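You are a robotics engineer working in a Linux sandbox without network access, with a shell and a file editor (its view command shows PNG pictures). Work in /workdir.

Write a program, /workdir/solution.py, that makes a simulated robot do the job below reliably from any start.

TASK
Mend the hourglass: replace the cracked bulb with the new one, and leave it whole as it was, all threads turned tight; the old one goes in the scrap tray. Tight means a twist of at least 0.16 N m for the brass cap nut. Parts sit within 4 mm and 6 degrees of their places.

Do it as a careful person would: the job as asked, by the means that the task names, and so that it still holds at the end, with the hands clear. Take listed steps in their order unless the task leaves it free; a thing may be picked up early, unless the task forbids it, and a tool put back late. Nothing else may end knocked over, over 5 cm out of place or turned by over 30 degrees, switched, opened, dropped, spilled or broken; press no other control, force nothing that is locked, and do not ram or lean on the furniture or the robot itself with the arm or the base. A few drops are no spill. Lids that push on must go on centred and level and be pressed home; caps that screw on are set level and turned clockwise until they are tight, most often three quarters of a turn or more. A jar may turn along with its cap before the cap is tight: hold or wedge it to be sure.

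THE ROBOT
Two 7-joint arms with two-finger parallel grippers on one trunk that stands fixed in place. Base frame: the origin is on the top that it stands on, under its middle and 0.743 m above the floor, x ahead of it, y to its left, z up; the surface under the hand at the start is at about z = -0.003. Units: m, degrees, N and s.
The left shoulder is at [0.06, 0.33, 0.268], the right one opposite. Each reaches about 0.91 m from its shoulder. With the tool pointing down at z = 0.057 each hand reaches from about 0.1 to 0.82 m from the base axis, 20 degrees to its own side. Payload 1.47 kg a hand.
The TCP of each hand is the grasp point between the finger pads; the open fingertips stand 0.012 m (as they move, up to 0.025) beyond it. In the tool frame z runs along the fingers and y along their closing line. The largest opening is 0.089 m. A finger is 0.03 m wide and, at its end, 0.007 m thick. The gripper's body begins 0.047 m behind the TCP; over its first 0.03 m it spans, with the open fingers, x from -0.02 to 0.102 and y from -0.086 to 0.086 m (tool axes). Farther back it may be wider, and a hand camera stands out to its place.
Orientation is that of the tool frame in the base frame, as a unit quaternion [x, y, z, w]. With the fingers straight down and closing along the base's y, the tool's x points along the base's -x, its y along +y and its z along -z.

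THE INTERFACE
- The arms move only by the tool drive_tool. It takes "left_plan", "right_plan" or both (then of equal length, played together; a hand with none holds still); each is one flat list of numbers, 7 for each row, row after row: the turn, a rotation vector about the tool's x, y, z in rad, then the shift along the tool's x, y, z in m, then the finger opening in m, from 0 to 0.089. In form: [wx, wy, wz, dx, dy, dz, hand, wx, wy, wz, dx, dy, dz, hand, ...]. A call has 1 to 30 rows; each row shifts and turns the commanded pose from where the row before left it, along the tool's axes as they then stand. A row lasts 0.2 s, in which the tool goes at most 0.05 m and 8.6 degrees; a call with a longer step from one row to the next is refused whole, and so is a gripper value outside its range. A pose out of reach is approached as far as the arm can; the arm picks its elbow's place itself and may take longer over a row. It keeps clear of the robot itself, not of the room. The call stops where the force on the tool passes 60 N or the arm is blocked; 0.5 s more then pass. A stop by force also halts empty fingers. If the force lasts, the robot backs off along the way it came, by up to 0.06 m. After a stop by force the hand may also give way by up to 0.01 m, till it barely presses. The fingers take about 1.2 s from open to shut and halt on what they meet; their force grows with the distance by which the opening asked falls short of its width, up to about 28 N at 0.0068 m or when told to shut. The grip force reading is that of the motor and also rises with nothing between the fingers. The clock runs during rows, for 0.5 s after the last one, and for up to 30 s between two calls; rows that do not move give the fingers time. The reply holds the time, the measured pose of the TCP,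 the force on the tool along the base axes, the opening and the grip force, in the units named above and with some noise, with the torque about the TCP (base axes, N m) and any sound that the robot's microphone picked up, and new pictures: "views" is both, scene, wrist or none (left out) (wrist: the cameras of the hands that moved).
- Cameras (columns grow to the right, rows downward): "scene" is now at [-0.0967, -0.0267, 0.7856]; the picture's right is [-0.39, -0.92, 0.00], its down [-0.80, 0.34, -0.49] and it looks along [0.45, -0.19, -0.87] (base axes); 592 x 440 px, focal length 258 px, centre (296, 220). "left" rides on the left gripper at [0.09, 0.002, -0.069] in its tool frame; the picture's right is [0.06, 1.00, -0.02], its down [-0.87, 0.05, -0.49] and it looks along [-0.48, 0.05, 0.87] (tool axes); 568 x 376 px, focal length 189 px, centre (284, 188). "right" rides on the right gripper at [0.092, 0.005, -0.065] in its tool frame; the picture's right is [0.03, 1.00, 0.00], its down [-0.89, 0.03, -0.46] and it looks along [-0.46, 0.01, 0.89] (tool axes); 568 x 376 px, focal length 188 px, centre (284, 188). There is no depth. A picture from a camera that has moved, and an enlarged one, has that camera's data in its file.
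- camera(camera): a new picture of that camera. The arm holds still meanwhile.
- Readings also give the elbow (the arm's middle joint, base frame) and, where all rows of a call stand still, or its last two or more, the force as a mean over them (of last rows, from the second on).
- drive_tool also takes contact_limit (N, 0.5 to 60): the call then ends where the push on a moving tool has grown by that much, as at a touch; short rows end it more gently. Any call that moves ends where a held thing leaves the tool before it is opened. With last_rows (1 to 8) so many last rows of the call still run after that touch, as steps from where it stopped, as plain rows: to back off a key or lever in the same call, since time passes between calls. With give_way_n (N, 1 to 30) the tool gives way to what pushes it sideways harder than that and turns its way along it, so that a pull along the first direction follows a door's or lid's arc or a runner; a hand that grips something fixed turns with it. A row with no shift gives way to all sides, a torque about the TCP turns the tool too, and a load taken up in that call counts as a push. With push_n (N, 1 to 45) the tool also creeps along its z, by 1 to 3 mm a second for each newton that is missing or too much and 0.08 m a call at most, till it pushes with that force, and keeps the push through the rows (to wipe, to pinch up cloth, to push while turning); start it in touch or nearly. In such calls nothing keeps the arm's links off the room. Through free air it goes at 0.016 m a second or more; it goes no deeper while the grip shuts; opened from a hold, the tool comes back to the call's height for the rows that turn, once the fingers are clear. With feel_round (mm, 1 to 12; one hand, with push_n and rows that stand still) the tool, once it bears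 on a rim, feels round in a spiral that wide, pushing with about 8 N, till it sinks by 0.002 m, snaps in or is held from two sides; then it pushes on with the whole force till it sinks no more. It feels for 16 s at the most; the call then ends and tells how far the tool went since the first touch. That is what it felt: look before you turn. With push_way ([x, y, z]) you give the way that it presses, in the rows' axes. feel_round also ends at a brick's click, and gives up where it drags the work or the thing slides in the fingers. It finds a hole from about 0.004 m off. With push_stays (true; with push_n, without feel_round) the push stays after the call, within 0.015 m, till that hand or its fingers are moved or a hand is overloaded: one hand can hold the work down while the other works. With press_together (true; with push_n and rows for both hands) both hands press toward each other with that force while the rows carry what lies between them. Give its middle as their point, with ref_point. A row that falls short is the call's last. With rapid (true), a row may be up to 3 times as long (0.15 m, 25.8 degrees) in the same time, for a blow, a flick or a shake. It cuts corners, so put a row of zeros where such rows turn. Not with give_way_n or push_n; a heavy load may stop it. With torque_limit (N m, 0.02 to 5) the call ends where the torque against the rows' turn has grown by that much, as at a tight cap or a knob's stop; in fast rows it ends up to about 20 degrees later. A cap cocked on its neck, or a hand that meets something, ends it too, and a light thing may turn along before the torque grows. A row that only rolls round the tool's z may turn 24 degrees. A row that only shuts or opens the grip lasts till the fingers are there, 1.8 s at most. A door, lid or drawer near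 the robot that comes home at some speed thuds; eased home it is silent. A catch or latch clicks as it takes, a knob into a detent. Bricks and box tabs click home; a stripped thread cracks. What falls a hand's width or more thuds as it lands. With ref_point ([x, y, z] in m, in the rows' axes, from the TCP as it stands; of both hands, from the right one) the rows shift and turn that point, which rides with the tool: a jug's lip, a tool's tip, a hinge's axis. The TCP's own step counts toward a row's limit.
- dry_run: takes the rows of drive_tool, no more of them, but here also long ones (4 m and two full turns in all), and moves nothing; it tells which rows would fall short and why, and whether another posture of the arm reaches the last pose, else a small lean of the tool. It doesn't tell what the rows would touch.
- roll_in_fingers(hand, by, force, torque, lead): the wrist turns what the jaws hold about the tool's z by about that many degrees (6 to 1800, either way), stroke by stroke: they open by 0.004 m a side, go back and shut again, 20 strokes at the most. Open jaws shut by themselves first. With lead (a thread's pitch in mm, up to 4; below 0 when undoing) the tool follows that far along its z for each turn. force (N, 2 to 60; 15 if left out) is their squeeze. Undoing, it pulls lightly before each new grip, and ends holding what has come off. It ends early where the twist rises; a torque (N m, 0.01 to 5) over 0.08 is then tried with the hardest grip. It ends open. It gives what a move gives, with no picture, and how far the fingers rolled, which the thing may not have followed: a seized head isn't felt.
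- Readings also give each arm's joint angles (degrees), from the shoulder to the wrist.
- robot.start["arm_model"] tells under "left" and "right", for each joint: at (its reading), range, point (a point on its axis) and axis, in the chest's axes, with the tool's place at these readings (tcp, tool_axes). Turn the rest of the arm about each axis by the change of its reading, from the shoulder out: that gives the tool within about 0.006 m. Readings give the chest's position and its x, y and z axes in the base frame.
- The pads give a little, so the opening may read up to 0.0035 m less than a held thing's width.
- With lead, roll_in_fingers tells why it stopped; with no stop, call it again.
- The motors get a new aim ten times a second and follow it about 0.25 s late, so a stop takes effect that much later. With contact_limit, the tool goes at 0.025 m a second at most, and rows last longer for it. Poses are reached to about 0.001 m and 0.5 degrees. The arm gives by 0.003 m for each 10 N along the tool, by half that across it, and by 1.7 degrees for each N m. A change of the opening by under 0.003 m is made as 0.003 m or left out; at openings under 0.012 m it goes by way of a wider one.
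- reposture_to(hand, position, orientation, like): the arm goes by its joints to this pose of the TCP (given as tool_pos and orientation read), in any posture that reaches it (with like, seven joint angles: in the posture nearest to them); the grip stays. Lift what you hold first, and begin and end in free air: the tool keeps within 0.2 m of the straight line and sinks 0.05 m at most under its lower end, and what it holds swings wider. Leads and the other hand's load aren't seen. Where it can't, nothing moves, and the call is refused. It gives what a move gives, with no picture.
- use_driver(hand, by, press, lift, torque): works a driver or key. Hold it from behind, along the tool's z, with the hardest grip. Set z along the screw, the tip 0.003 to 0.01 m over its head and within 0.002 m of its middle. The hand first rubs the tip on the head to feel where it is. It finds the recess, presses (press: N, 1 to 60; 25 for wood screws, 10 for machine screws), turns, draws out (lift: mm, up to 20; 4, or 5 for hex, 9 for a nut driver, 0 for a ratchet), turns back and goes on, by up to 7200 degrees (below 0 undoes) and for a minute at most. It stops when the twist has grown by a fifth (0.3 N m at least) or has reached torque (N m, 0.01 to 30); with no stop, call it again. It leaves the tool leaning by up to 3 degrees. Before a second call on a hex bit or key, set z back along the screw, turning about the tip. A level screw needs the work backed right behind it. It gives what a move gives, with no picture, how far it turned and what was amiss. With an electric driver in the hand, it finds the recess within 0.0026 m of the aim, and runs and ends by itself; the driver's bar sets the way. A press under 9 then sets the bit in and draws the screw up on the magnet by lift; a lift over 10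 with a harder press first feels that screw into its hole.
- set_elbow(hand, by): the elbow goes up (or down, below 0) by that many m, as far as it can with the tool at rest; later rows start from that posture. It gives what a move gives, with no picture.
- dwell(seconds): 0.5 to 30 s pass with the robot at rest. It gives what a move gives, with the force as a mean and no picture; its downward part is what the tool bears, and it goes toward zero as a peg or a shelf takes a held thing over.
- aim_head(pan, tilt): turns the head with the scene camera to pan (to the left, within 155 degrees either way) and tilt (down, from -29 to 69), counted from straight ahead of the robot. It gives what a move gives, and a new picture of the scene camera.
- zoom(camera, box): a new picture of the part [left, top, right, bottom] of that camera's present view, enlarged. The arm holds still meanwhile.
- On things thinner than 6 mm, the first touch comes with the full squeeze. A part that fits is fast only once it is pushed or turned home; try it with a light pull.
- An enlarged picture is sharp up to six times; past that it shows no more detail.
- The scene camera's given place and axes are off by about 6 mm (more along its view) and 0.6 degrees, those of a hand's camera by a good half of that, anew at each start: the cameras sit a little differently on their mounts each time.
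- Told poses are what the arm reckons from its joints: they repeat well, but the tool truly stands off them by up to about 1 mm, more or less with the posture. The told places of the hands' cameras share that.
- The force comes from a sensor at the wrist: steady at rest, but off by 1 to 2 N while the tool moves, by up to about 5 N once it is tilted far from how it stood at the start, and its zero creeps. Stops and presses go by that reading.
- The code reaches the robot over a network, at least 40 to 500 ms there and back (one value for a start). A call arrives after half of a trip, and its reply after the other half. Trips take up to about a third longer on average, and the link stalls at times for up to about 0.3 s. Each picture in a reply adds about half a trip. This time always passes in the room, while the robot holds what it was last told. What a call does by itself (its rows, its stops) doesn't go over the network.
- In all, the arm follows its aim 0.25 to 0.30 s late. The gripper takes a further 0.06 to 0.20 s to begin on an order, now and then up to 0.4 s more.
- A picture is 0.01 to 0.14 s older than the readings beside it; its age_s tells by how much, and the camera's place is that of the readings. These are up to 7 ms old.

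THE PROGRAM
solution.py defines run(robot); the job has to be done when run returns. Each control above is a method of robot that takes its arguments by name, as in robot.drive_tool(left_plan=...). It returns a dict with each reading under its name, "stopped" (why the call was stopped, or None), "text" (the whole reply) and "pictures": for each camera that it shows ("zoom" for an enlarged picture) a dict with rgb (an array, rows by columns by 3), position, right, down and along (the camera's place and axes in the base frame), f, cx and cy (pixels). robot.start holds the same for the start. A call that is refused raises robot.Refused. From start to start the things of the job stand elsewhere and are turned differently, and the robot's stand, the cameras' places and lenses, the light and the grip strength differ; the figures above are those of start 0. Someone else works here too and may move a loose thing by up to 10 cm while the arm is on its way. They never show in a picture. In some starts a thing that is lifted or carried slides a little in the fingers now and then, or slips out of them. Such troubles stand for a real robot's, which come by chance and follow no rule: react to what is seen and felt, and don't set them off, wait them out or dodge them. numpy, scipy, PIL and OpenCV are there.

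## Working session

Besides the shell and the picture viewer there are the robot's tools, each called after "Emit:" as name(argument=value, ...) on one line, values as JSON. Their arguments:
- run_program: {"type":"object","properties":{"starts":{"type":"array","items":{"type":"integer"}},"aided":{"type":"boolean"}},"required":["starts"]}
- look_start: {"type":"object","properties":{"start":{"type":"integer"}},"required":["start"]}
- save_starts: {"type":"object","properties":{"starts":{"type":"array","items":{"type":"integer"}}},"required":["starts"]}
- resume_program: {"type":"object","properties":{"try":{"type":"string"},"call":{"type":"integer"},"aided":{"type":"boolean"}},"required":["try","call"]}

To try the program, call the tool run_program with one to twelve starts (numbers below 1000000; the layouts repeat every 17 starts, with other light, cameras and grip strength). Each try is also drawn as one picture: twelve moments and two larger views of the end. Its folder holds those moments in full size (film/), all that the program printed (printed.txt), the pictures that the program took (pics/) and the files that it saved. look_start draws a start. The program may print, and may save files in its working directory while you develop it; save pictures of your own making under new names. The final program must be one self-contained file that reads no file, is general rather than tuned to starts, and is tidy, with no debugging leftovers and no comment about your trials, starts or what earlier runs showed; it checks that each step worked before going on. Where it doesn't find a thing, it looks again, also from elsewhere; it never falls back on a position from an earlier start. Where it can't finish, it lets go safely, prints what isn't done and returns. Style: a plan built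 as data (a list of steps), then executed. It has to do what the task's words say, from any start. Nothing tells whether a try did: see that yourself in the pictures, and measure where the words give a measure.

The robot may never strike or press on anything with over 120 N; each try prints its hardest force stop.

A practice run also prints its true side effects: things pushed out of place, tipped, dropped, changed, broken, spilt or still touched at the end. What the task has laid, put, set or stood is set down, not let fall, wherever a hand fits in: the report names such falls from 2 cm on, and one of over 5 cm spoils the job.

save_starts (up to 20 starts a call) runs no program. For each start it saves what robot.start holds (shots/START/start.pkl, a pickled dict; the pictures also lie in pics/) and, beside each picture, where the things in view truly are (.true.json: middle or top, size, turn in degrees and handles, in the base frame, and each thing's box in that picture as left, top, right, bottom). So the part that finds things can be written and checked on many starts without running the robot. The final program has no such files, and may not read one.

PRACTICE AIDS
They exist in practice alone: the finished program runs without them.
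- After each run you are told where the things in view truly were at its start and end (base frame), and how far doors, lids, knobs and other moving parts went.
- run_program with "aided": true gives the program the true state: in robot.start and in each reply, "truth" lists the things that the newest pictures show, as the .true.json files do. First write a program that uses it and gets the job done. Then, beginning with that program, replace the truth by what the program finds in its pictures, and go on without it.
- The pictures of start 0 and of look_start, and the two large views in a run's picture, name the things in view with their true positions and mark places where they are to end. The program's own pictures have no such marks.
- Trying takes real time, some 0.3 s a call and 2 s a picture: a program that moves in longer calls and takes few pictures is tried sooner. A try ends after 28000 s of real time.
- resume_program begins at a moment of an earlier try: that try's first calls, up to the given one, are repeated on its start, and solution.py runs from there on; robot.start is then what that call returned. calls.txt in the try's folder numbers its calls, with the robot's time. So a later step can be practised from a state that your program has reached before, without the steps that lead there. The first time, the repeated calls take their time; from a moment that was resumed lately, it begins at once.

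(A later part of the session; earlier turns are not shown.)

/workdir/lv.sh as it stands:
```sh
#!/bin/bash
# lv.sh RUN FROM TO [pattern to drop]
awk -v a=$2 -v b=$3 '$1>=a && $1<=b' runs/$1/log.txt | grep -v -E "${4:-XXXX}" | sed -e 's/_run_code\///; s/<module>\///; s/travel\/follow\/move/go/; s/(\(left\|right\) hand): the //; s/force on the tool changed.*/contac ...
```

```bash
cd /workdir && cat dev/p6_bench.py dev/p7_fallen.py
```

```text
# ---------------------------------------------------------------- finding and handling things

NUT_NAMES = 'first cap nut', 'second cap nut', 'third cap nut'
LOOK_HEIGHT = 0.075
SLACK = 0.013                          # how much wider than a thing the fingers open


class Bench:
    """The two arms and what is known of the table."""

    def __init__(self, robot):
        self.link = Link(robot)
        self.worker, self.helper = Arm(self.link, 'left'), Arm(self.link, 'right')
        self.stand, self.tray, self.plate, self.collar = make_stand(), make_tray(), make_plate(), make_collar()
        self.old_bulb, self.new_bulb = make_bulb('cracked bulb', True), make_bulb('new bulb', False)
        self.nuts = [make_nut(name, post) for name, post in zip(NUT_NAMES, POSTS)]
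        self.parts = [*self.nuts, self.plate, self.collar, self.old_bulb, self.new_bulb]
        self.on_table = [make_leaflet(), self.tray, self.stand, self.new_bulb, make_cork_rest(), make_plant()]
        self.things = {thing.name: thing for thing in self.on_table + self.parts}
        self.table = -3 * MM
        self.fixtures = MAST
        self.overview = []             # views of the whole table
        self.home = None               # where the stand was found
        self.way_out = []              # the helper's way back from the stand

    # ---- room

    @property
    def hourglass(self):
        return [self.stand, *(part for part in self.parts if part.mounted)]

    def bodies(self, besides=(), exact=False):
        known = [thing for thing in self.things.values() if thing.pose and not thing.lost]
        return np.vstack([self.fixtures, *(thing.body(thing.pose, exact) for thing in known
                                           if thing not in (*besides, self.worker.load))])

    def obstacles(self, besides=(), exact=False):
        """What the working hand has to keep clear of."""
        return np.vstack([self.bodies(besides, exact), self.helper.body, *self.worker.barred,
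                          drum(0.085, 0.6, at=self.worker.shoulder)])

    def bare(self, points):
        return np.any([view.shows(WOOD, points)[0] for view in self.overview], axis=0)

    def twist_room(self, point, besides=()):
        """For each of the TWISTS, the room that the working hand has at a point."""
        return self.worker.room(point, TWISTS, self.obstacles(besides))

    def free_twists(self, point, besides=()):
        room = self.twist_room(point, besides)
        return TWISTS[room >= min(CLEARANCE, room.max() - 3 * MM)]

    def best_twist(self, room, liking=0.0):
        return TWISTS[np.argmax(np.minimum(room, 0.04) - 5e-5 * np.abs(TWISTS - liking))]

    def go(self, point, twist):
        if not self.worker.load:
            self.straighten()
        self.worker.travel(point, twist, self.obstacles())

    def straighten(self):
        self.worker.straighten(self.bodies())

    def look_from(self, point, twist, *subject):
        """A picture from a place, or from as near to it as the hand gets."""
        with suppress(Trouble):
            self.go(point, twist)
        return self.worker.view(*subject)

    def place_stand(self, pose):
        """Note where the stand is, with all that is mounted in it, and what it looks like now."""
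        self.stand.pose = pose
        for part in self.hourglass[1:]:
            part.pose = pose.shifted(part.seat + part.rise * UP)
        if self.plate.mounted:
            bare_post = np.vstack([STUD, copies(HOLE, self.plate.seat)])
            self.stand.outline = np.vstack([BASE, copies(RIM, self.plate.seat)])
            self.stand.detail = np.vstack([copies(self.plate.outline, self.plate.seat), *(
                copies(NUT, nut.seat + nut.rise * UP) if nut.mounted else copies(bare_post, post)
                for nut, post in zip(self.nuts, POSTS))])
        else:
            self.stand.outline = BASE
            self.stand.detail = np.vstack([BASE, copies(np.vstack([STUD, LEDGE, PILLAR]), POSTS)])

    def note(self, thing, pose):
        if thing is self.stand:
            self.place_stand(pose)
        else:
            thing.pose = pose

    # ---- finding

    def spot(self, thing, views, places):
        """Pick a thing out in wide views, at one of the places; tells whether it was there."""
        taken = np.vstack([self.bodies(self.hourglass if thing is self.stand else [thing, self.old_bulb]),
                           self.worker.body[:1], self.helper.body[:1]])
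        places = places[gap(placed(drum(0.012, 0.01), places, 0), taken) > 0]
        guess = (thing.pose or Pose(np.zeros(3), np.eye(3))).upright(self.table)
        sizes = np.array(thing.sizes) / guess.scale
        pose, score = search(views, thing.outline, guess, places, thing.step, thing.turns, sizes, thing.colours)
        if score > thing.sure:
            self.note(thing, pose)
        return score > thing.sure

    def views_from(self, point, count, points, margin):
        """Pictures of the points from a place above them, with the hand's camera on as many sides."""
        arm = self.worker
        places = point + np.arange(0, max(0.3 - point[2], MM), 0.02)[:, None] * UP
        rooms = np.array([np.median(self.twist_room(place)) for place in places])
        point = places[np.argmax(rooms >= min(CLEARANCE, rooms.max() - 3 * MM))]
        free = self.free_twists(point)
        cameras = point + 0.09 * toward(arm.azimuth(point) + free) + 0.07 * UP
        sights = np.linspace(at_height(point, points[:, 2].max()), cameras, 20)[4:]
        hidden = gap(placed(drum(0.01, 0.0), sights, 0), self.bodies()).min(0) < 0
        choices = [[np.abs(wrap(free - first - 360 * k / count)).argmin() for k in range(count)] for first in free]
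        choice = min(choices, key=lambda i: np.linalg.norm(toward(free[i]).sum(0)) + hidden[i].sum()
                     + 0.001 * abs(free[i[0]] - arm.twist) + 0.002 * np.abs(free[i]).max())
        twists = sorted(free[choice], reverse=bool(arm.twist > free[choice].mean()))
        return [self.look_from(point, twist, points, margin) for twist in twists]

    def lookouts(self, middle):
        """Two places and twists, far apart, from which the hand's camera looks at a point from aside."""
        arm = self.worker
        offsets, sides = np.array(list(product((0.05, 0.11, 0.17, 0.25), range(0, 360, 15)))).T
        points = middle + offsets[:, None] * toward(sides)
        twists = np.clip(arm.twist_for(points, sides), TWISTS[0], TWISTS[-1])
        radii = apart(points, arm.shoulder)
        wants = [0.24 - radii, radii - arm.reach(middle[2]) + 0.03, 0.07 - arm.room(points, twists, self.obstacles()),
                 (0.25 - apart(points, self.helper.shoulder)) / 3]
        effort = np.abs(offsets - 0.11) + 1e-4 * np.abs(twists) + 10 * np.maximum(wants, 0).sum(0)
        pairs = effort + effort[:, None] + 0.001 * np.maximum(120 - np.abs(wrap(sides - sides[:, None])), 0)
        chosen = sorted(np.unravel_index(pairs.argmin(), pairs.shape), key=lambda i: abs(twists[i] - arm.twist))
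        return [(points[i], twists[i]) for i in chosen]

    def wide_views(self, middle):
        """Two pictures of the table around a point, from high above."""
        self.worker.rise(0.25)
        self.worker.opening = 0.088
        return [self.look_from(*lookout) for lookout in self.lookouts(at_height(middle, self.table + 0.3))]

    def seek(self, thing, reach):
        """Look for a thing that stands on the table within reach of where it was."""
        middle = at_height(thing.pose.origin, self.table)
        return self.spot(thing, self.wide_views(middle), around(middle, reach, thing.step))

    def match(self, thing, views, margin, any_turn=False):
        """Fit a thing that lies within a margin of its noted pose; gives the pose and the match."""
        pose, keyed = thing.pose, thing in (self.stand, self.plate)
        turns = range(-60, 60, 4) if any_turn else range(-28, 29, 4)
        pose, _ = search(views, thing.detail, pose, around(pose.origin, margin, 2 * MM), 2 * MM,
                         turns if keyed else (0,))
        pose, _ = search(views, thing.detail, pose, around(pose.origin, 3 * MM, MM), MM,
                         range(-3, 4) if keyed else (0,))
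        return fit(views, thing.detail, pose, z=2 * MM * (len(views) > 1), yaw=2.0 * keyed)

    def measure(self, thing, margin=0.012, any_turn=False):
        """The exact pose of a thing from two close views, or None where it isn't about as noted."""
        self.place_stand(self.stand.pose)
        self.worker.opening = max(self.worker.opening, 0.05)
        views = self.views_from(at_height(thing.top, self.skyline(thing) + LOOK_HEIGHT), 2,
                                thing.pose.point(thing.detail[:, POINT]), margin)
        pose, score = self.match(thing, views, margin, any_turn)
        return pose if score > (0.2 if thing is self.stand else 0.33) else None

    def glance(self, thing, margin):
        """The pose of a thing as the hand's camera sees it from where it is, or None."""
        pose, score = self.match(thing, [self.worker.view(thing.pose.point(thing.detail[:, POINT]), margin)], margin)
        return pose if score > 0.25 else None

    def slide(self):
        """Note how far the load has slid down in the fingers."""
        arm, thing = self.worker, self.worker.load
        view = arm.view(thing.pose.point(thing.detail[:, POINT]), 0.008)
        pose, _ = search([view], thing.detail, thing.pose, thing.pose.origin + np.arange(-12, 4)[:, None] * MM * UP, MM)
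        pose, score = fit([view], thing.detail, pose, xy=0.6 * MM, z=2 * MM, tilt=1.5)
        slide = thing.pose.origin[2] - pose.origin[2] if score > 0.3 else 0.0
        arm.held.origin[2] += slide
        arm.track_load()
        return slide

    def confirm(self, thing, any_turn=False):
        """Tell whether a thing stands about where it is noted, and note its exact pose."""
        pose = self.measure(thing, 0.02 if thing is self.stand else 0.012, any_turn)
        if pose:
            self.note(thing, pose.upright(thing.pose.origin[2]))
        return pose is not None

    def find_stand(self):
        stand = self.stand
        if not (self.confirm(stand)
                or any(self.seek(stand, reach) and self.confirm(stand, True) for reach in (0.13, 0.13, 0.35))):
            raise Trouble('the stand is nowhere to be seen')

    # ---- handling

    def skyline(self, thing, origin=None):
        """The height over which the fingertips are clear of a thing and of a frame around it."""
        framed = apart(thing.pose.origin if origin is None else origin, self.stand.pose.origin) < STAND_RADIUS
        return max(other.top[2] for other in [thing, *(self.hourglass if framed else ())])

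    def frame_twist(self):
        """A twist at which the open fingers fit between the pillars."""
        arm, point = self.worker, self.stand.pose.point(0.14 * UP)
        twists = arm.twist_for(point, self.stand.pose.yaw + np.array([60, 180, 300]))
        twists = twists[np.abs(twists) <= TWISTS[-1]]
        room = arm.room(point, twists, self.obstacles(self.hourglass))
        return twists[np.argmax(np.minimum(room, 0.04) - 5e-5 * np.abs(twists))]

    def reach_for(self, thing, twist):
        """Bring the open fingers down around a thing."""
        arm = self.worker
        goal = arm.pose_for(thing.grasp, twist)
        self.go(at_height(goal.origin, self.skyline(thing) + 0.032), twist)
        arm.settle(Pose(at_height(goal.origin, arm.position[2]), goal.axes))
        whole = self.stand if thing.mounted and self.plate.mounted else thing
        seen = self.glance(whole, 6 * MM)
        if not seen or apart(seen.origin, whole.pose.origin) > 4 * MM:
            raise Trouble(f'the {thing.name} is no longer where it was seen')
        if arm.creep(goal.origin[2], 3, 4 * MM) and arm.position[2] > goal.origin[2] + 1.5 * MM:
            raise Trouble(f'something is in the way of the fingers at the {thing.name}')
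        arm.settle(goal)

    def pick(self, thing, twist=None):
        """Take a thing whose pose is known, and lift it clear of its place."""
        arm = self.worker
        framed = self.skyline(thing) > thing.top[2]
        arm.opening = thing.span + SLACK
        if twist is None:
            besides = self.hourglass if thing.mounted else [thing]
            twist = self.frame_twist() if framed else self.best_twist(self.twist_room(thing.grasp, besides))
        self.reach_for(thing, twist)
        arm.close_on(thing)
        if thing is self.plate:
            view = arm.view(thing.pose.point(thing.detail[:, POINT]), 5 * MM)
            places = around(thing.pose.origin, 2 * MM, MM)
            pose, _ = search([view], thing.detail, thing.pose, places, MM, range(-16, 17))
            thing.pose = Pose(thing.pose.origin, fit([view], thing.detail, pose, yaw=2.0)[0].axes, pose.scale)
        arm.carry(thing)
        if arm.creep(arm.position[2] + 0.021, 7, 3 * MM):
            arm.let_go()
            raise Trouble(f'the {thing.name} does not come up')

    def lower(self, origin, twist, above, push=2.5):
        """Carry the load over a place and let it down till it bears; gives how far over the place."""
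        arm = self.worker
        axes = arm.pose_for(origin, twist).axes
        goal = Pose(origin - axes @ arm.held.origin, axes)
        if apart(arm.position, goal.origin) < 8 * MM:
            arm.rise(goal.origin[2] + above)
        self.go(goal.origin + above * UP, arm.twist_for(goal.origin, goal.yaw))
        near = Pose(goal.origin + min(above, 0.035) * UP, axes)
        if above <= 0.035 or not arm.creep(near.origin[2], 3, 5 * MM):
            arm.settle(near)
            arm.creep(goal.origin[2] - 0.012, push, 1.5 * MM)
        over = arm.position[2] - goal.origin[2]
        return over - self.slide() if over > 2 * MM else over

    def leave(self, thing):
        """Open the fingers and draw them up clear of a thing."""
        self.worker.let_go()
        self.worker.rise(self.skyline(thing) + 0.04)

    def set_down(self, origin, besides=()):
        arm, thing = self.worker, self.worker.load
        twist = self.best_twist(self.twist_room(origin + arm.held.origin[2] * UP, besides))
        if not -7 * MM < self.lower(origin, twist, 0.02) < 0.011:
            self.fixtures = np.vstack([self.fixtures, drum(0.02, 0.02, at=origin)])
            raise Trouble(f'the {thing.name} finds no level footing')
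        arm.let_go()
        thing.pose = thing.pose.upright(origin[2])
        self.leave(thing)

    def free_places(self, radius, height):
        """Places on bare table with room for a thing and for the hand at a height over it, best first."""
        arm, obstacles = self.worker, self.obstacles()
        places = grid(*WORK_AREA, 0.015, self.table)
        places = places[np.abs(apart(places, arm.shoulder) - 0.43) < 0.16]
        places = places[self.bare(places[:, None] + ring(radius + 0.02, 0.0, 12)).mean(1) > 0.8]
        if not len(places):
            raise Trouble('there is no bare table in reach')
        room = np.array([arm.room(places + height * UP, twist, obstacles) for twist in TWISTS[::4]])
        wants = [max(0.06 - radius, 0.03) - gap(placed(drum(radius, height), places, 0), obstacles),
                 np.maximum(CLEARANCE - room, 0).mean(0) / 2,
                 (0.22 - apart(places, MAST[0])) / 3, (0.25 - apart(places, self.helper.shoulder)) / 3]
        return places[np.argsort(apart(places, self.stand.pose.origin) + 20 * np.maximum(wants, 0).sum(0))]

    def touch(self, point):
        """The height at which the shut fingers meet a surface that is near a point."""
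        arm = self.worker
        arm.play(arm.fingers(0.0))
        self.go(point + 0.045 * UP, self.best_twist(self.twist_room(point + 0.045 * UP), arm.twist))
        if not arm.creep(point[2] + 0.006, 2, 2 * MM):
            raise Trouble('the fingers meet nothing where a surface was seen')
        height = arm.position[2] - fingertip(0.0)
        arm.rise(point[2] + 0.05)
        return height
# ---------------------------------------------------------------- parts that have fallen or were moved

SLANT = -15                            # how the hand leans to get in beside something tall


def rests(part, views, places, step, colours=()):
    """For each way in which a part may lie, its best pose on the places and the match; best first."""
    found = []
    for tilt in part.tilts:
        count = int(5 * part.extent * abs(np.sin(np.radians(tilt))) / step) + 1
        for yaw in np.arange(count) * 360 / count:
            pose = part.resting(tipped(yaw, tilt))
            found.append(search(views, part.outline, pose, places + pose.origin, step, colours=colours))
    return sorted(found, key=lambda rest: -rest[1])


def footholds(bench, part, middle):
    """Places around a point on which a part may rest: on the table and on the flat things there."""
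    places, exact = around(at_height(middle, bench.table), 0.18, part.step), part is not bench.plate
    flats = bench.bodies([thing for thing in bench.things.values() if thing.core is None], exact)
    decks = [places[apart(places, flat) < flat[2]] + (flat[4] - bench.table) * UP
             for flat in flats[len(bench.fixtures):] if flat[2] > 0.015]
    places = np.unique(np.vstack([places, *decks]), axis=0)
    taken = np.vstack([bench.bodies([part], exact), bench.worker.body[:1], bench.helper.body[:1]])
    return places[gap(placed(drum(4 * MM, 0.01, MM), places, 0), taken) > 0]


def examine(bench, part):
    """Tell from close by whether a part is where it was spotted, and note how it lies."""
    floor, step = part.bottom, 0.6 * part.step
    look = at_height(floor, max(bench.skyline(part), floor[2] + part.height) + LOOK_HEIGHT)
    views = bench.views_from(look, 2, part.middle[None], part.extent + 0.012)
    fits = [fit(views, part.outline, pose, z=3 * MM, tilt=3, yaw=6, spread=step)
            for pose, _ in rests(part, views, around(floor, 0.011, step), step)[:24]]
    part.pose, score = max(fits, key=lambda rest: rest[1])
    if part.askew:
        return score > 0.36
    part.pose = part.pose.upright(floor[2] if abs(part.pose.origin[2] - floor[2]) < 3 * MM else part.pose.origin[2])
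    return bench.confirm(part, any_turn=True)


def back_in_seat(bench, part):
    """Tell whether a part that was lost over the stand has fallen into its own place there."""
    play = THREAD * (part in bench.nuts)
    seat = bench.stand.pose.shifted(part.seat + play * UP)
    if apart(part.pose.origin, seat.origin) < 0.05:
        part.pose = seat
        pose = bench.measure(part)
        if pose and np.all(np.abs(pose.origin - seat.origin) < 3 * MM + play * UP):
            part.mounted, part.rise = True, float(np.clip(play + pose.origin[2] - seat.origin[2], 0, play))
            bench.place_stand(bench.stand.pose)
    return part.mounted


def hunt(bench, part, last):
    """Search the table for a part, first around its last place and then farther out."""
    tried, colours = [np.zeros(3)], [colour for colour in part.colours if colour[0] is not WOOD]
    for offset in (np.zeros(3), *ring(0.17, 0.0, 6)):
        with suppress(Trouble):
            views = bench.wide_views(np.clip((last + offset)[:2], *WORK_AREA))
            places = footholds(bench, part, last + offset)
            for reach, least in ((0.09, 2 * part.sure), *[(0.3, part.sure)] * 3):
                fresh = places[(apart(places[:, None], tried).min(1) > 0.015) & (apart(places, last + offset) < reach)]
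                pose, score = rests(part, views, fresh, part.step, colours)[0]
                if score > least:
                    part.pose = pose
                    tried.append(part.middle)
                    if examine(bench, part):
                        return True
    return False


def locate(bench, part):
    """Find a loose part exactly, wherever and however it lies."""
    last = part.pose
    if part.lost or part.askew or not bench.confirm(part):
        part.lost = True
        if not (back_in_seat(bench, part) or hunt(bench, part, last.origin)):
            part.pose = last
            raise Trouble(f'the {part.name} is nowhere to be seen')
        alike = [part.pose.axes @ turned(turn * UP) for turn in (0, 120, 240)]
        part.lost, part.pose.axes = False, max(alike, key=lambda axes: axes[:, 0] @ last.axes[:, 0])


def is_handy(bench, part):
    """Whether a part is in its seat, or stands where the hand gets at it from straight above."""
    bench.worker.opening = part.span + SLACK
    return part.mounted or not part.askew and bench.twist_room(part.grasp, [part]).max() > 4 * MM


def approaches(bench, part):
    """Ways for the hand to come down on a part: how good each is, its top and its end."""
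    arm, grasp, axis = bench.worker, part.grasp, part.pose.axes[:, 2]
    obstacles, slope = bench.obstacles([part], exact=True), apart(axis, UP)
    for aside, lean in product(range(-180, 180, 180 if part.height * slope > 0.05 else 15), (0, SLANT)):
        axes = downward(heading(axis) + aside, lean)
        goal = Pose(grasp - fingertip(part.span) * (UP + axes[:, 2]) + 0.014 * abs(axes[2, 0]) * UP, axes)
        high = goal.shifted((goal.origin[2] - LEANING_HEIGHT) * UP)
        points = np.linspace(high.origin, goal.origin, 12)
        twists = arm.twist_for(points, goal.yaw)
        misfit = (2e-5 * abs(aside) + 4 * MM * abs(toward(aside)[1])) * slope + 2e-4 * abs(lean) + 1e-6 * abs(twists[0])
        if np.abs(twists).max() < 160 and arm.reaches(high):
            yield min(arm.room(points, twists, obstacles, lean).min(), 8 * MM) - misfit, high, goal


def gather(bench, part):
    """Pick up a part that lies askew or in a tight spot, if possible with the camera toward its top."""
    arm = bench.worker
    arm.opening = part.span + SLACK
    merit, high, goal = max(approaches(bench, part), key=lambda way: way[0], default=(-1, None, None))
    if merit < -0.012:
        raise Trouble(f'the hand does not get at the {part.name}')
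    bench.go(high.origin, arm.twist_for(high.origin, goal.yaw))
    arm.move(arm.line(high))
    arm.settle(high)
    if arm.creep(goal.origin[2], 3, 5 * MM) and arm.position[2] > goal.origin[2] + 4 * MM:
        raise Trouble(f'something is in the way of the fingers at the {part.name}')
    arm.play(arm.fingers(0.0))
    arm.carry(part)
    if arm.creep(arm.position[2] + 0.03, 7, 4 * MM):
        arm.let_go()
        raise Trouble(f'the {part.name} does not come up')
    arm.unlean()


def can_lean(bench, way, twist):
    """Whether the working arm gets through these poses and keeps clear of everything."""
    arm = bench.worker
    joints = arm.natural_joints(way[0].origin, twist)
    for pose in way:
        joints = arm.chain.solve(pose, joints)
        if joints is None or joints[3] > 168 or abs(joints[2]) > 60:
            return False
        if gap(arm.chain.body(joints)[6:-4], bench.obstacles()[:-1]) < CLEARANCE / 2:
            return False
    return True


def lay_down(bench, place, twist, lean):
    """Let the load down with its middle over a place and the hand leaning, if the arm can."""
    arm, part = bench.worker, bench.worker.load
    hand = arm.pose_for(place, twist, lean)
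    goal = place + part.resting(hand.axes @ arm.held.axes).origin - hand.axes @ arm.held.origin
    high = Pose(at_height(goal, LEANING_HEIGHT), hand.axes)
    twist = arm.twist_for(goal, arm.azimuth(place) + twist)
    way = [arm.pose_for(high.origin, twist, lean / 2), high, Pose(goal + 0.025 * UP, hand.axes)]
    if abs(twist) > TWISTS[-1] or not can_lean(bench, way, twist):
        return False
    bench.go(high.origin, twist)
    if not arm.can_follow([high, Pose(goal, hand.axes)]):
        return False
    for pose in way[1:]:
        arm.move(arm.line(pose, ROW_SHIFT / 2))
    arm.creep(goal[2] - 0.015, 2.5, 1.5 * MM)
    arm.let_go()
    part.lost = True
    arm.creep(arm.position[2] + 0.05, 8, 5 * MM)
    arm.unlean()
    return True


def stand_up(bench):
    """Set the load down in the open, with the hand leaning so that it comes as near upright as may be."""
    arm, part = bench.worker, bench.worker.load
    axis = arm.held.axes[:, 2]
    wanted = wrap(np.degrees(np.arctan2(axis[0], -axis[2])) - 20) + 20
    backward = wanted < -45
    lean = 0.0 if backward else min(wanted, 95 if part.grip > 0.09 else 50)
    places = bench.free_places(part.extent + 0.01, part.grip + fingertip(0.0))[:200:8]
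    options = list(product(places, (100, -100, 130, -130) if backward else (70, -70, 100, -100, 35, -35, 0)))
    for place, twist in options:
        room = arm.room(place + (part.grip + 0.02) * UP, twist, bench.obstacles(), lean)
        if room > CLEARANCE and lay_down(bench, place, twist, lean):
            return
    if not any(lay_down(bench, place, twist, 0.0) for place, twist in options):
        raise Trouble(f'there is no room to lay the {part.name} down')


def lay_aside(bench):
    """Set the load down where it is easy to pick up again."""
    arm = bench.worker
    bench.straighten()
    if arm.load.askew:
        stand_up(bench)
    else:
        bench.set_down(bench.free_places(arm.load.bulk[0, 2], arm.held.origin[2])[0])


def retrieve(bench, part):
    """Find a loose part and, where it lies askew or in a tight spot, stand it up in the open."""
    for _ in range(6):
        locate(bench, part)
        if is_handy(bench, part):
            return
        gather(bench, part)
        lay_aside(bench)
    raise Trouble(f'the {part.name} does not stay upright')


def is_mounted(bench, part):
    """Whether a part is in its place in the stand. A loose one is found and made ready to pick up."""
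    if not part.mounted:
        retrieve(bench, part)
    return part.mounted


def free_hand(bench):
    """Get the working hand empty and clear."""
    arm, part = bench.worker, bench.worker.load
    if part:
        arm.creep(arm.position[2] + 0.02, 8, 3 * MM)
        arm.unlean()
        lay_aside(bench)
        part.lost = True
    arm.let_go()
    arm.unlean()
    with suppress(Trouble):
        arm.rise(LEANING_HEIGHT)
```

```bash
cd /workdir && cat dev/p4_things.py; cat l2.sh l3.sh m1.sh; cat dev/x45.py
```

```text
# ---------------------------------------------------------------- things
# The room that a thing takes up is a set of upright cylinders: x, y, radius, bottom, top.
# A colour is a pair of bounds on the tint (see View.tint).

WOOD = (-0.15, -0.06, -0.9), (0.16, 0.06, 0.6)
WHITE = (0.2, -0.1, 0.1), (1.0, 0.35, 1.5)
STEEL = (0.4, -0.1, -0.8), (1.3, 0.35, 0.55)
GREEN = (0.25, -0.5, -1.6), (1.5, 0.1, 0.0)
TEAL = (0.7, -0.7, -1.3), (2.0, 0.0, 0.0)
PINK = (0.08, 0.04, -0.3), (0.8, 0.5, 0.7)
MILKY = (0.35, -0.2, 0.15), (1.1, 0.2, 1.2)
BRASS = (-3.0, -1.2, -2.5), (-0.35, -0.03, 0.3)
CORK = (-0.8, -0.25, -0.4), (-0.1, 0.25, 0.4)

WORK_AREA = (0.08, -0.6), (0.5, 0.65)
BACK_AREA = (0.44, -0.8), (0.74, 0.8)
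MAST = np.array([(0.0, 0.0, 0.03, 0.0, 1.0), (0.0, 0.0, 0.06, -0.02, 0.05)])


def placed(bulk, origins, yaws):
    """A set of cylinders, stood at each of the origins with that heading."""
    yaws = np.asarray(yaws, float)[..., None]
    centres = np.asarray(origins)[..., None, :] + bulk[:, :1] * toward(yaws) + bulk[:, 1:2] * toward(yaws + 90)
    return np.concatenate([centres[..., :2], bulk[:, 2:] + centres[..., 2:] * [0, 1, 1]], -1)


def drum(radius, top, bottom=0.0, at=(0.0, 0.0)):
    return np.array([(at[0], at[1], radius, bottom, top)])


def ball(point, radius):
    return drum(radius, point[2] + radius, point[2] - radius, point)


def gap(bodies, obstacles):
    """For each set of cylinders, the smallest gap to the obstacles."""
    a, b = bodies[..., None, :], obstacles
    level = apart(a, b) - a[..., 2] - b[:, 2]
    return np.maximum(level, np.maximum(a[..., 3] - b[:, 4], b[:, 3] - a[..., 4])).min((-1, -2))


def ring(radius, height, count=8):
    return radius * toward(np.arange(count) * 360 / count) + height * UP


@dataclass(eq=False)
class Thing:
    name: str
    outline: np.ndarray                # what is looked for from afar
    bulk: np.ndarray                   # the room that the hand leaves it
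    detail: np.ndarray = None          # what is fitted from close by
    core: np.ndarray = None            # the room that it truly takes, where that is less
    turns: tuple = (0,)                # headings to try when looking for it
    sizes: tuple = (1.0,)              # sizes to try, till its size is known
    tilts: tuple = (0,)                # how it may come to rest after a fall
    colours: tuple = ()                # pairs of a colour and the points that show it
    area: tuple = WORK_AREA            # where it may be
    step: float = 3 * MM               # spacing of the places to try
    sure: float = 0.15                 # the least match that counts as found
    width: float = 0.0                 # what the fingers close on
    grip: float = 0.0                  # height of the fingertips over its foot when they hold it
    seat: np.ndarray = None            # its place in the stand
    mounted: bool = False
    lost: bool = False                 # whether it may have left its noted pose
    rise: float = 0.0                  # how far a nut is screwed up from its seat
    pose: Pose = None

    @property
    def height(self):
        return self.bulk[:, 4].max()

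    @property
    def extent(self):
        """How far it reaches from its middle."""
        return max(self.height / 2, self.bulk[0, 2])

    @property
    def span(self):
        return self.width * self.pose.scale

    @property
    def askew(self):
        return self.pose.tilt > 8

    @property
    def middle(self):
        return self.pose.point(self.height / 2 * UP)

    @property
    def top(self):
        return at_height(self.middle, self.body(self.pose)[:, 4].max())

    @property
    def bottom(self):
        return at_height(self.middle, self.pose.point(self.outline[:, POINT])[:, 2].min())

    @property
    def grasp(self):
        """Where the TCP is when the fingers hold it from above."""
        pinch = self.pose.point((self.grip + 0.01) * UP)
        return at_height(pinch, max(pinch[2] - 0.01 * self.pose.scale, self.bottom[2] + 2 * MM) + fingertip(self.span))

    def body(self, pose, exact=False):
        """The room that it takes up in a pose."""
        if pose.tilt > 30:
            return np.vstack([ball(pose.point(share * self.height * UP), self.bulk[0, 2]) for share in (0.2, 0.5, 0.8)])
        bulk = self.core if exact and self.core is not None else self.bulk
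        return placed(bulk * pose.scale, pose.origin, pose.yaw)

    def resting(self, axes):
        """Its pose with these axes when it rests on the origin, with its middle right above."""
        pose = Pose(np.zeros(3), axes, self.pose.scale).shifted(-self.height / 2 * UP)
        return Pose(pose.origin - pose.point(self.outline[:, POINT])[:, 2].min() * UP, axes, pose.scale)


def make_leaflet():
    face = [(0, -205, 259), (-94, -205, 0), (-94, 205, 0), (0, 205, 259), (0, -205, 259)]
    paper = np.array([(0.094 * (up - 1), y, 0.259 * up)
                      for up in (0.1, 0.35, 0.6, 0.85) for y in np.linspace(-0.18, 0.18, 6)])
    bulk = [drum(0.028, top, at=(x, y)) for y in np.linspace(-0.19, 0.19, 11)
            for x, top in ((-0.072, 0.12), (-0.035, 0.21), (0.0, 0.265), (0.06, 0.16))]
    return Thing('leaflet', wires(face, 14), np.vstack(bulk), turns=range(-32, 33, 4), sizes=(0.95, 1, 1.05, 1.1),
                 colours=[(WHITE, paper)], area=BACK_AREA, step=0.012, sure=0.25)


def make_plant():
    pot = lathe([(0, 0), (40, 0), (48, 90), (0, 90)], 24, creases=[2], sides=[1.3, 1.7])
    return Thing('plant', pot, drum(0.125, 0.3), colours=[(TEAL, np.vstack([ring(0.025, 0.02), ring(0.03, 0.06)]))],
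                 area=BACK_AREA, step=0.012, sure=0.06)


def make_tray():
    bulk = np.vstack([drum(0.078, 0.035, at=(x, 0)) for x in (-0.04, 0.04)])
    core = np.vstack([*(drum(0.025, 4 * MM, at=place) for place in grid((-0.07, -0.035), (0.07, 0.035), 0.035, 0)),
                      *(drum(5 * MM, 0.033, at=place) for place in oblong(178, 114, 32, 10))])
    return Thing('scrap tray', oblong(178, 114, 32, 8), bulk, core=core, turns=range(0, 180, 8), sizes=(0.95, 1.05),
                 colours=[(STEEL, grid((-0.06, -0.03), (0.06, 0.03), 0.06, 0.025))], step=0.012, sure=0.25)


def make_cork_rest():
    core = np.vstack([drum(0.02, 0.016, at=place) for place in around(np.zeros(3), 0.021, 0.021)])
    return Thing('cork rest', oblong(80, 80, 16, 6), drum(0.055, 0.018), core=core, turns=range(0, 90, 10),
                 sizes=(0.95, 1.05), colours=[(CORK, ring(0.03, 0.016)), (WOOD, ring(0.075, 0.0))], step=0.006,
                 sure=0.12)


def make_stand():
    core = np.vstack([drum(STAND_RADIUS, BASE_TOP), *(drum(6 * MM, STUD_TOP, at=post) for post in POSTS)])
    return Thing('stand', np.vstack([BASE, copies(RIM, PLATE_SEAT * UP)]), drum(STAND_RADIUS, STUD_TOP), core=core,
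                 sizes=(0.94, 1, 1.06), colours=[(GREEN, ring(0.055, 0.02, 12)), (WOOD, ring(0.1, 0.0))],
                 step=0.006, sure=0.06)


def make_bulb(name, cracked):
    sand, upper = ring(0.014, 0.022, 6), ring(0.014, 0.105, 6)
    colours = [(MILKY, sand), (MILKY, upper)] if cracked else [(PINK, sand), (WOOD, ring(0.06, 0.0))]
    return Thing(name, np.vstack([GLASS, PLUG, SAND]), drum(0.027, 0.135), PLUG, sizes=(0.96, 1.04),
                 tilts=(0, 12, 75, 90, 108), colours=colours, step=0.006, sure=0.07, width=0.051, grip=0.097,
                 seat=SOCKET_FLOOR * UP, mounted=cracked)


def make_collar():
    return Thing('cork collar', COLLAR, drum(0.018, 0.011), COLLAR, tilts=(0, 22), width=0.036, grip=0.0025,
                 seat=(SOCKET_FLOOR + COLLAR_SEAT) * UP, mounted=True)


def make_plate():
    core = np.vstack([drum(STAND_RADIUS, PLATE_HEIGHT), drum(0.012, KNOB_TOP)])
    return Thing('top plate', np.vstack([RIM, KNOB]), drum(STAND_RADIUS, KNOB_TOP),
                 np.vstack([RIM, KNOB, copies(HOLE, POSTS)]), core, tilts=(0, 12), step=0.006, width=0.024,
                 grip=PLATE_HEIGHT + 0.003, seat=PLATE_SEAT * UP, mounted=True)


def make_nut(name, post):
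    return Thing(name, NUT, drum(0.01, 0.0165), NUT, tilts=(0, 90, 137, 180), colours=[(BRASS, ring(0.004, 0.008, 4))],
                 sure=0.1, width=0.0196, grip=0.002, seat=post + (PLATE_SEAT + PLATE_HEIGHT) * UP, mounted=True)
#!/bin/bash
W=${W:-200} ./lv.sh $1 $2 $3 "${4:-XXXX}" | sed -E 's/ \. ([lr]) ([a-z_]+\/)?/ \1 /; s/ q \[[^]]*\]//; s/ e0\.[0-9]+//; s/STOP in row/S/; s/; the commanded.*//' | cut -d' ' -f2,4-
#!/bin/bash
# events only
./l2.sh $1 ${2:-0} ${3:-9999} "${4:- \. [lr] }" | sed -E 's/ yaw [-0-9.]+//; s/ T [-0-9.]+//; s/ toolyaw.*//; s/ cap nut/ nut/; s/ s[01]?\.[0-9]+//' | cut -c1-${C:-130}
python build.py final out=lib.py && python multi.py "$@"
_rng = np.random.default_rng(); _play = Arm.play
_drops = {int(s): int(_rng.integers(2, 26)) for s in [_rng.choice([4, 5, 6, 8, 9, 9]), _rng.choice([11, 11, 12]), _rng.choice([14, 15, 16])]}
def _dplay(self, rows, **o):
    t, s = self.load, _S.get('step')
    if t and s in _drops:
        k = _drops[s]; _drops[s] -= len(rows)
        if k < len(rows):
            del _drops[s]; _log('FORCED DROP', t.name, k, len(rows))
            rows = [*rows, *[self.row()] * (2 + max(k + 3 - len(rows), 0))]
            rows = [np.append(r[:6], min(t.span + 0.012, 0.088) if k <= i < k + 3 else 0.0) for i, r in enumerate(rows)]
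    return _play(self, rows, **o)
Arm.play = _dplay
def _after(bench, i):
    if i != 20: return
    arm = bench.worker; out = []
    for nut in bench.nuts:
      with suppress(Exception):
        arm.opening = nut.span + SLACK
        low, high = stroke_range(bench, nut); mid = (low + high) / 2
        bench.go(nut.grasp + 0.04 * UP, mid)
        bench.place_stand(bench.glance(bench.stand, 0.02) or bench.stand.pose)
        bench.reach_for(nut, mid)
        def ty():
            T = bench.link.readings['truth']
            n = [t for t in T if 'nut' in t['name'] and apart(t['centre'], nut.pose.origin) < .02]; s = [t for t in T if 'plate' in t['name']]
            return n[0]['yaw'] - s[0]['yaw']
        y = ty(); arm.play(arm.fingers(0.0) + arm.roll(45, rate=8)); arm.play(arm.roll(22 - wrap(ty() - y), rate=8)); z = arm.reading('torque')[2]; D = []
        for k in range(11):
            arm.play(arm.roll(-2) + [arm.row()] * 2); D.append((wrap(ty() - y), arm.reading('torque')[2] - z))
        _log('AUDIT z%.2f' % z, ' '.join('%d/%.0f' % (a, 100 * b) for a, b in D))
      bench.leave(nut)
```

```bash
cd /workdir && grep -n "put the hourglass back" runs/025_start51/log.txt | head; ./l2.sh 025_start51 800 880 | cut -c1-200 | head -120
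```

```text
802: 806 1697.6 STEP 22 put the hourglass back in its place real 3080
800 r move/_dplay 1 [ .2617 -.4376 .2325] tw10 F [-.1,0.4,0.6] T -.02 w .0328 oF [-2.8,1.8,19.2]
800 STEP 21 let go of the stand real 3063
801 r move/_dplay 10 [ .3587 -.3298 .4244] tw-0 F [.4,0.2,0.8] T -.02 w .0328 oF [-2.9,1.8,19.2]
802 l move/_dplay 7 [ .3621 -.3652 .0525] tw23 F [-1.8,-.8,0.3] T .09 w .0
803 l move/_dplay 1 [ .3608 -.3658 .0702] tw22 F [-2.2,-.9,0.1] T .13 w .0
804 l move/_dplay 3 [ .392 -.3252 .0824] tw19 F [-1.8,-.6,0.1] T .1 w .0
805 l move/_dplay 8 [ .392 -.3243 .2725] tw19 F [-1.7,-.6,0.3] T .11 w .0
806 l release_stand/reposture 0 [.3753 .494 .438 ] tw-4 F [-.3,0.2,0.1] T .01 w .0
806 STEP 22 put the hourglass back in its place real 3080
807 r move/_dplay 11 [ .3045 -.4056 .2667] tw-88 F [.1,0.2,0.7] T -.02 w .0496
809 r move/_dplay 1 [ .3042 -.4058 .2748] tw-88 F [.0,0.2,0.4] T -.02 w .0496
810 r move/_dplay 10 [ .3044 -.4059 .2671] tw88 F [-.1,0.1,0.7] T -.02 w .0496
811 fit match stand .66 [ .3043 -.4061 -.003 ] y-23.5 t0.0 s1.023 moved [-.2 -.1 .1] err [ .3 -.1 . ] yaw .5 tilt 0
812 r move/_dplay 7 [ .3042 -.4053 .2235] tw-0 F [.2,0.1,0.4] T -.02 w .0376
813 r move/_dplay 1 [ .3042 -.4063 .2237] tw0 F [.2,0.3,0.4] T -.02 w .0376
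814 fit match stand .64 [ .3046 -.4062 -.0031] y-23.6 t0.0 s1.023 moved [ .3 -.1 . ] err [ .6 -.2 -.1] yaw .4 tilt 0
815 r creep/_dplay 7 [ .3047 -.4066 .1998] tw0 F [.4,0.3,0.8] T -.02 w .0376
816 r move/_dplay 1 [ .3045 -.4056 .1999] tw-0 F [.2,0.3,0.6] T -.02 w .0376
817 r close_on/_dplay 2 [ .3043 -.406 .1999] tw-0 F [-.7,-1.7,1.0] T -.05 w .024
818 r shift_stand/_dplay 6 [ .3026 -.4059 .2181] tw-0 F [-.7,0.0,-15.2] T -.03 w .024
819 r shift_stand/_dplay 1 [ .3106 -.4076 .2204] tw2 F [-.1,0.1,-18.0] T -.01 w .024
820 r shift_stand/_dplay 11 [ .3129 -.4091 .2083] tw2 F [-1.5,-2.5,-4.3] T -.01 w .024
821 r let_go/_dplay 2 [ .3138 -.4104 .2105] tw2 F [-1.5,-3.4,-.1] T -.01 w .0372
822 r move/_dplay 1 [ .3133 -.41 .2326] tw2 F [-.1,0.2,0.9] T -.01 w .0364
823 r move/_dplay 6 [ .3138 -.4086 .2663] tw88 F [.0,0.3,0.7] T -.02 w .0496
825 r move/_dplay 10 [ .3139 -.4084 .2668] tw-88 F [.0,0.0,0.9] T -.03 w .0496
826 fit match stand .66 [ .3106 -.417 -.0032] y-22.9 t0.0 s1.023 moved [-3.6 -8. -.1] err [-.4 . -.2] yaw .1 tilt 0
827 r move/_dplay 1 [ .3138 -.4083 .275 ] tw-89 F [.0,0.3,0.8] T -.02 w .0376
828 r straighten/reposture 0 [ .3128 -.4082 .2738] tw-88 F [.2,0.3,0.8] T -.02 w .0376
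829 r move/_dplay 7 [ .3107 -.4169 .2242] tw-0 F [.5,0.1,1.0] T -.02 w .0376
830 fit match stand .65 [ .3108 -.4168 -.0031] y-23.1 t0.0 s1.023 moved [.3 .2 . ] err [-.2 .2 -.1] yaw -.1 tilt 0
831 r creep/_dplay 7 [ .3105 -.4169 .2005] tw-0 F [.2,0.1,0.8] T -.01 w .0376
832 r close_on/_dplay 2 [ .311 -.4169 .2006] tw-0 F [1.3,0.7,1.2] T -.04 w .0244
833 r shift_stand/_dplay 6 [ .3109 -.416 .2202] tw-0 F [.7,-.2,-15.8] T -.02 w .0244
834 r shift_stand/_dplay 2 [ .3125 -.4079 .2233] tw-0 F [-.2,0.4,-.7] T .0 w .0236
835 r shift_stand/_dplay 11 [ .3117 -.4081 .2216] tw-0 F [.2,0.2,0.8] T -.02 w .0 S 1 held thing left the tool
836 r let_go/_dplay 2 [ .3117 -.4081 .2213] tw-0 F [.1,0.1,0.6] T -.02 w .0128
837 r move/_dplay 1 [ .3114 -.4083 .2324] tw-0 F [.2,0.1,0.7] T -.02 w .0128
838 r move/_dplay 6 [ .3121 -.4089 .2675] tw-88 F [.3,0.3,0.9] T -.02 w .05
840 r move/_dplay 10 [ .312 -.409 .2671] tw88 F [.2,0.0,0.9] T -.02 w .05
841 fit match stand .65 [ .3066 -.418 -.0032] y-25.0 t0.0 s1.023 moved [-5.1 -9.4 -.1] err [ .6 -. -.2] yaw -.0 tilt 0
842 r move/_dplay 1 [ .3119 -.4091 .2753] tw88 F [.2,0.4,0.8] T -.02 w .038
843 r straighten/reposture 0 [ .3117 -.409 .2753] tw88 F [.1,0.3,0.9] T -.02 w .038
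844 r move/_dplay 7 [ .3069 -.4175 .224 ] tw-0 F [.1,0.2,0.9] T -.02 w .038
845 fit match stand .66 [ .3067 -.4181 -.0031] y-25.2 t0.0 s1.023 moved [ .1 -. . ] err [ .7 -.1 -.1] yaw -.2 tilt 0
846 r creep/_dplay 7 [ .3071 -.4179 .1993] tw-0 F [.0,0.2,0.7] T -.01 w .038
847 r close_on/_dplay 2 [ .307 -.4182 .1992] tw0 F [-.4,-1.6,0.9] T -.01 w .024
848 r shift_stand/_dplay 5 [ .3064 -.4173 .2182] tw-0 F [.4,0.0,-17.6] T -.02 w .024
849 r shift_stand/_dplay 2 [ .3118 -.4074 .2197] tw1 F [.0,0.0,-18.1] T -.02 w .024
850 r shift_stand/_dplay 11 [ .3141 -.4095 .208 ] tw1 F [-1.9,-3.4,-2.9] T -.02 w .024
851 r let_go/_dplay 2 [ .312 -.4092 .2052] tw1 F [.2,0.2,0.7] T -.02 w .0376
852 r move/_dplay 1 [ .3125 -.4089 .2328] tw1 F [-.1,-.3,0.7] T -.04 w .0376
853 r move/_dplay 6 [ .3157 -.4081 .2672] tw88 F [-.2,0.3,0.4] T -.02 w .0496
855 r move/_dplay 10 [ .3157 -.4084 .2671] tw-88 F [.0,0.1,0.8] T -.02 w .0496
856 fit match stand .66 [ .3108 -.4153 -.0028] y-24.4 t0.0 s1.023 moved [-4.6 -6.9 .3] err [-.2 -.3 .2] yaw -.4 tilt 0
857 r move/_dplay 1 [ .3156 -.4082 .2755] tw-89 F [-.1,0.1,0.8] T -.03 w .0376
858 r straighten/reposture 0 [ .3151 -.4084 .2739] tw-88 F [.0,0.1,0.8] T -.02 w .0376
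859 r move/_dplay 7 [ .3109 -.415 .2241] tw-0 F [.1,0.3,0.6] T -.03 w .0376
860 fit match stand .67 [ .311 -.4152 -.0031] y-24.5 t0.0 s1.023 moved [.2 .1 . ] err [ . -.2 -.1] yaw -.5 tilt 0
861 r creep/_dplay 7 [ .3109 -.4151 .2 ] tw-0 F [.1,0.2,0.9] T -.03 w .0376
862 r close_on/_dplay 2 [ .3109 -.4151 .2 ] tw-0 F [.0,0.3,1.4] T -.01 w .024
863 r shift_stand/_dplay 6 [ .3108 -.415 .2203] tw-1 F [.0,0.4,-18.0] T -.03 w .024
864 r shift_stand/_dplay 1 [ .311 -.4076 .2206] tw1 F [-.1,0.3,-17.8] T -.03 w .024
865 r shift_stand/_dplay 11 [ .3127 -.4101 .208 ] tw1 F [-1.6,-2.7,-4.6] T -.01 w .024
866 r let_go/_dplay 2 [ .3109 -.409 .2084] tw1 F [-.2,-1.9,1.6] T -.01 w .038
867 r move/_dplay 1 [ .3111 -.4089 .2327] tw1 F [-.1,0.4,0.9] T -.03 w .0376
868 r move/_dplay 6 [ .3125 -.4106 .2675] tw88 F [-.1,0.2,0.6] T -.03 w .0504
870 r move/_dplay 1 [ .3121 -.4104 .2755] tw88 F [.0,0.4,0.5] T -.03 w .0504
871 r straighten/reposture 0 [ .3121 -.4103 .2741] tw88 F [.0,0.0,1.2] T -.02 w .0504
872 r move/_dplay 10 [ .3129 -.4106 .2674] tw-88 F [-.4,0.1,0.7] T -.03 w .0504
873 fit match stand .66 [ .3096 -.4164 -.003 ] y-23.9 t0.0 s1.023 moved [-3. -6.1 .1] err [-.4 .6 -. ] yaw .1 tilt 0
873 TROUBLE the stand does not stay where it is put
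874 r move/_dplay 1 [ .3127 -.4106 .2748] tw-88 F [.3,0.1,0.6] T -.03 w .0504
875 r straighten/reposture 0 [ .3127 -.4107 .2742] tw-88 F [-.1,0.2,1.0] T -.03 w .0504
876 r move/_dplay 2 [ .3098 -.4164 .2676] tw-88 F [-.4,0.1,0.8] T -.02 w .0504
878 r move/_dplay 10 [ .3094 -.4162 .2674] tw88 F [.0,0.3,0.8] T -.02 w .0504
879 fit match stand .63 [ .3095 -.4165 -.003 ] y-23.9 t0.0 s1.023 moved [-.1 -.1 .1] err [-.5 .5 . ] yaw .1 tilt 0
880 r move/_dplay 1 [ .3092 -.4162 .2746] tw88 F [.1,0.0,0.8] T -.03 w .0376
```

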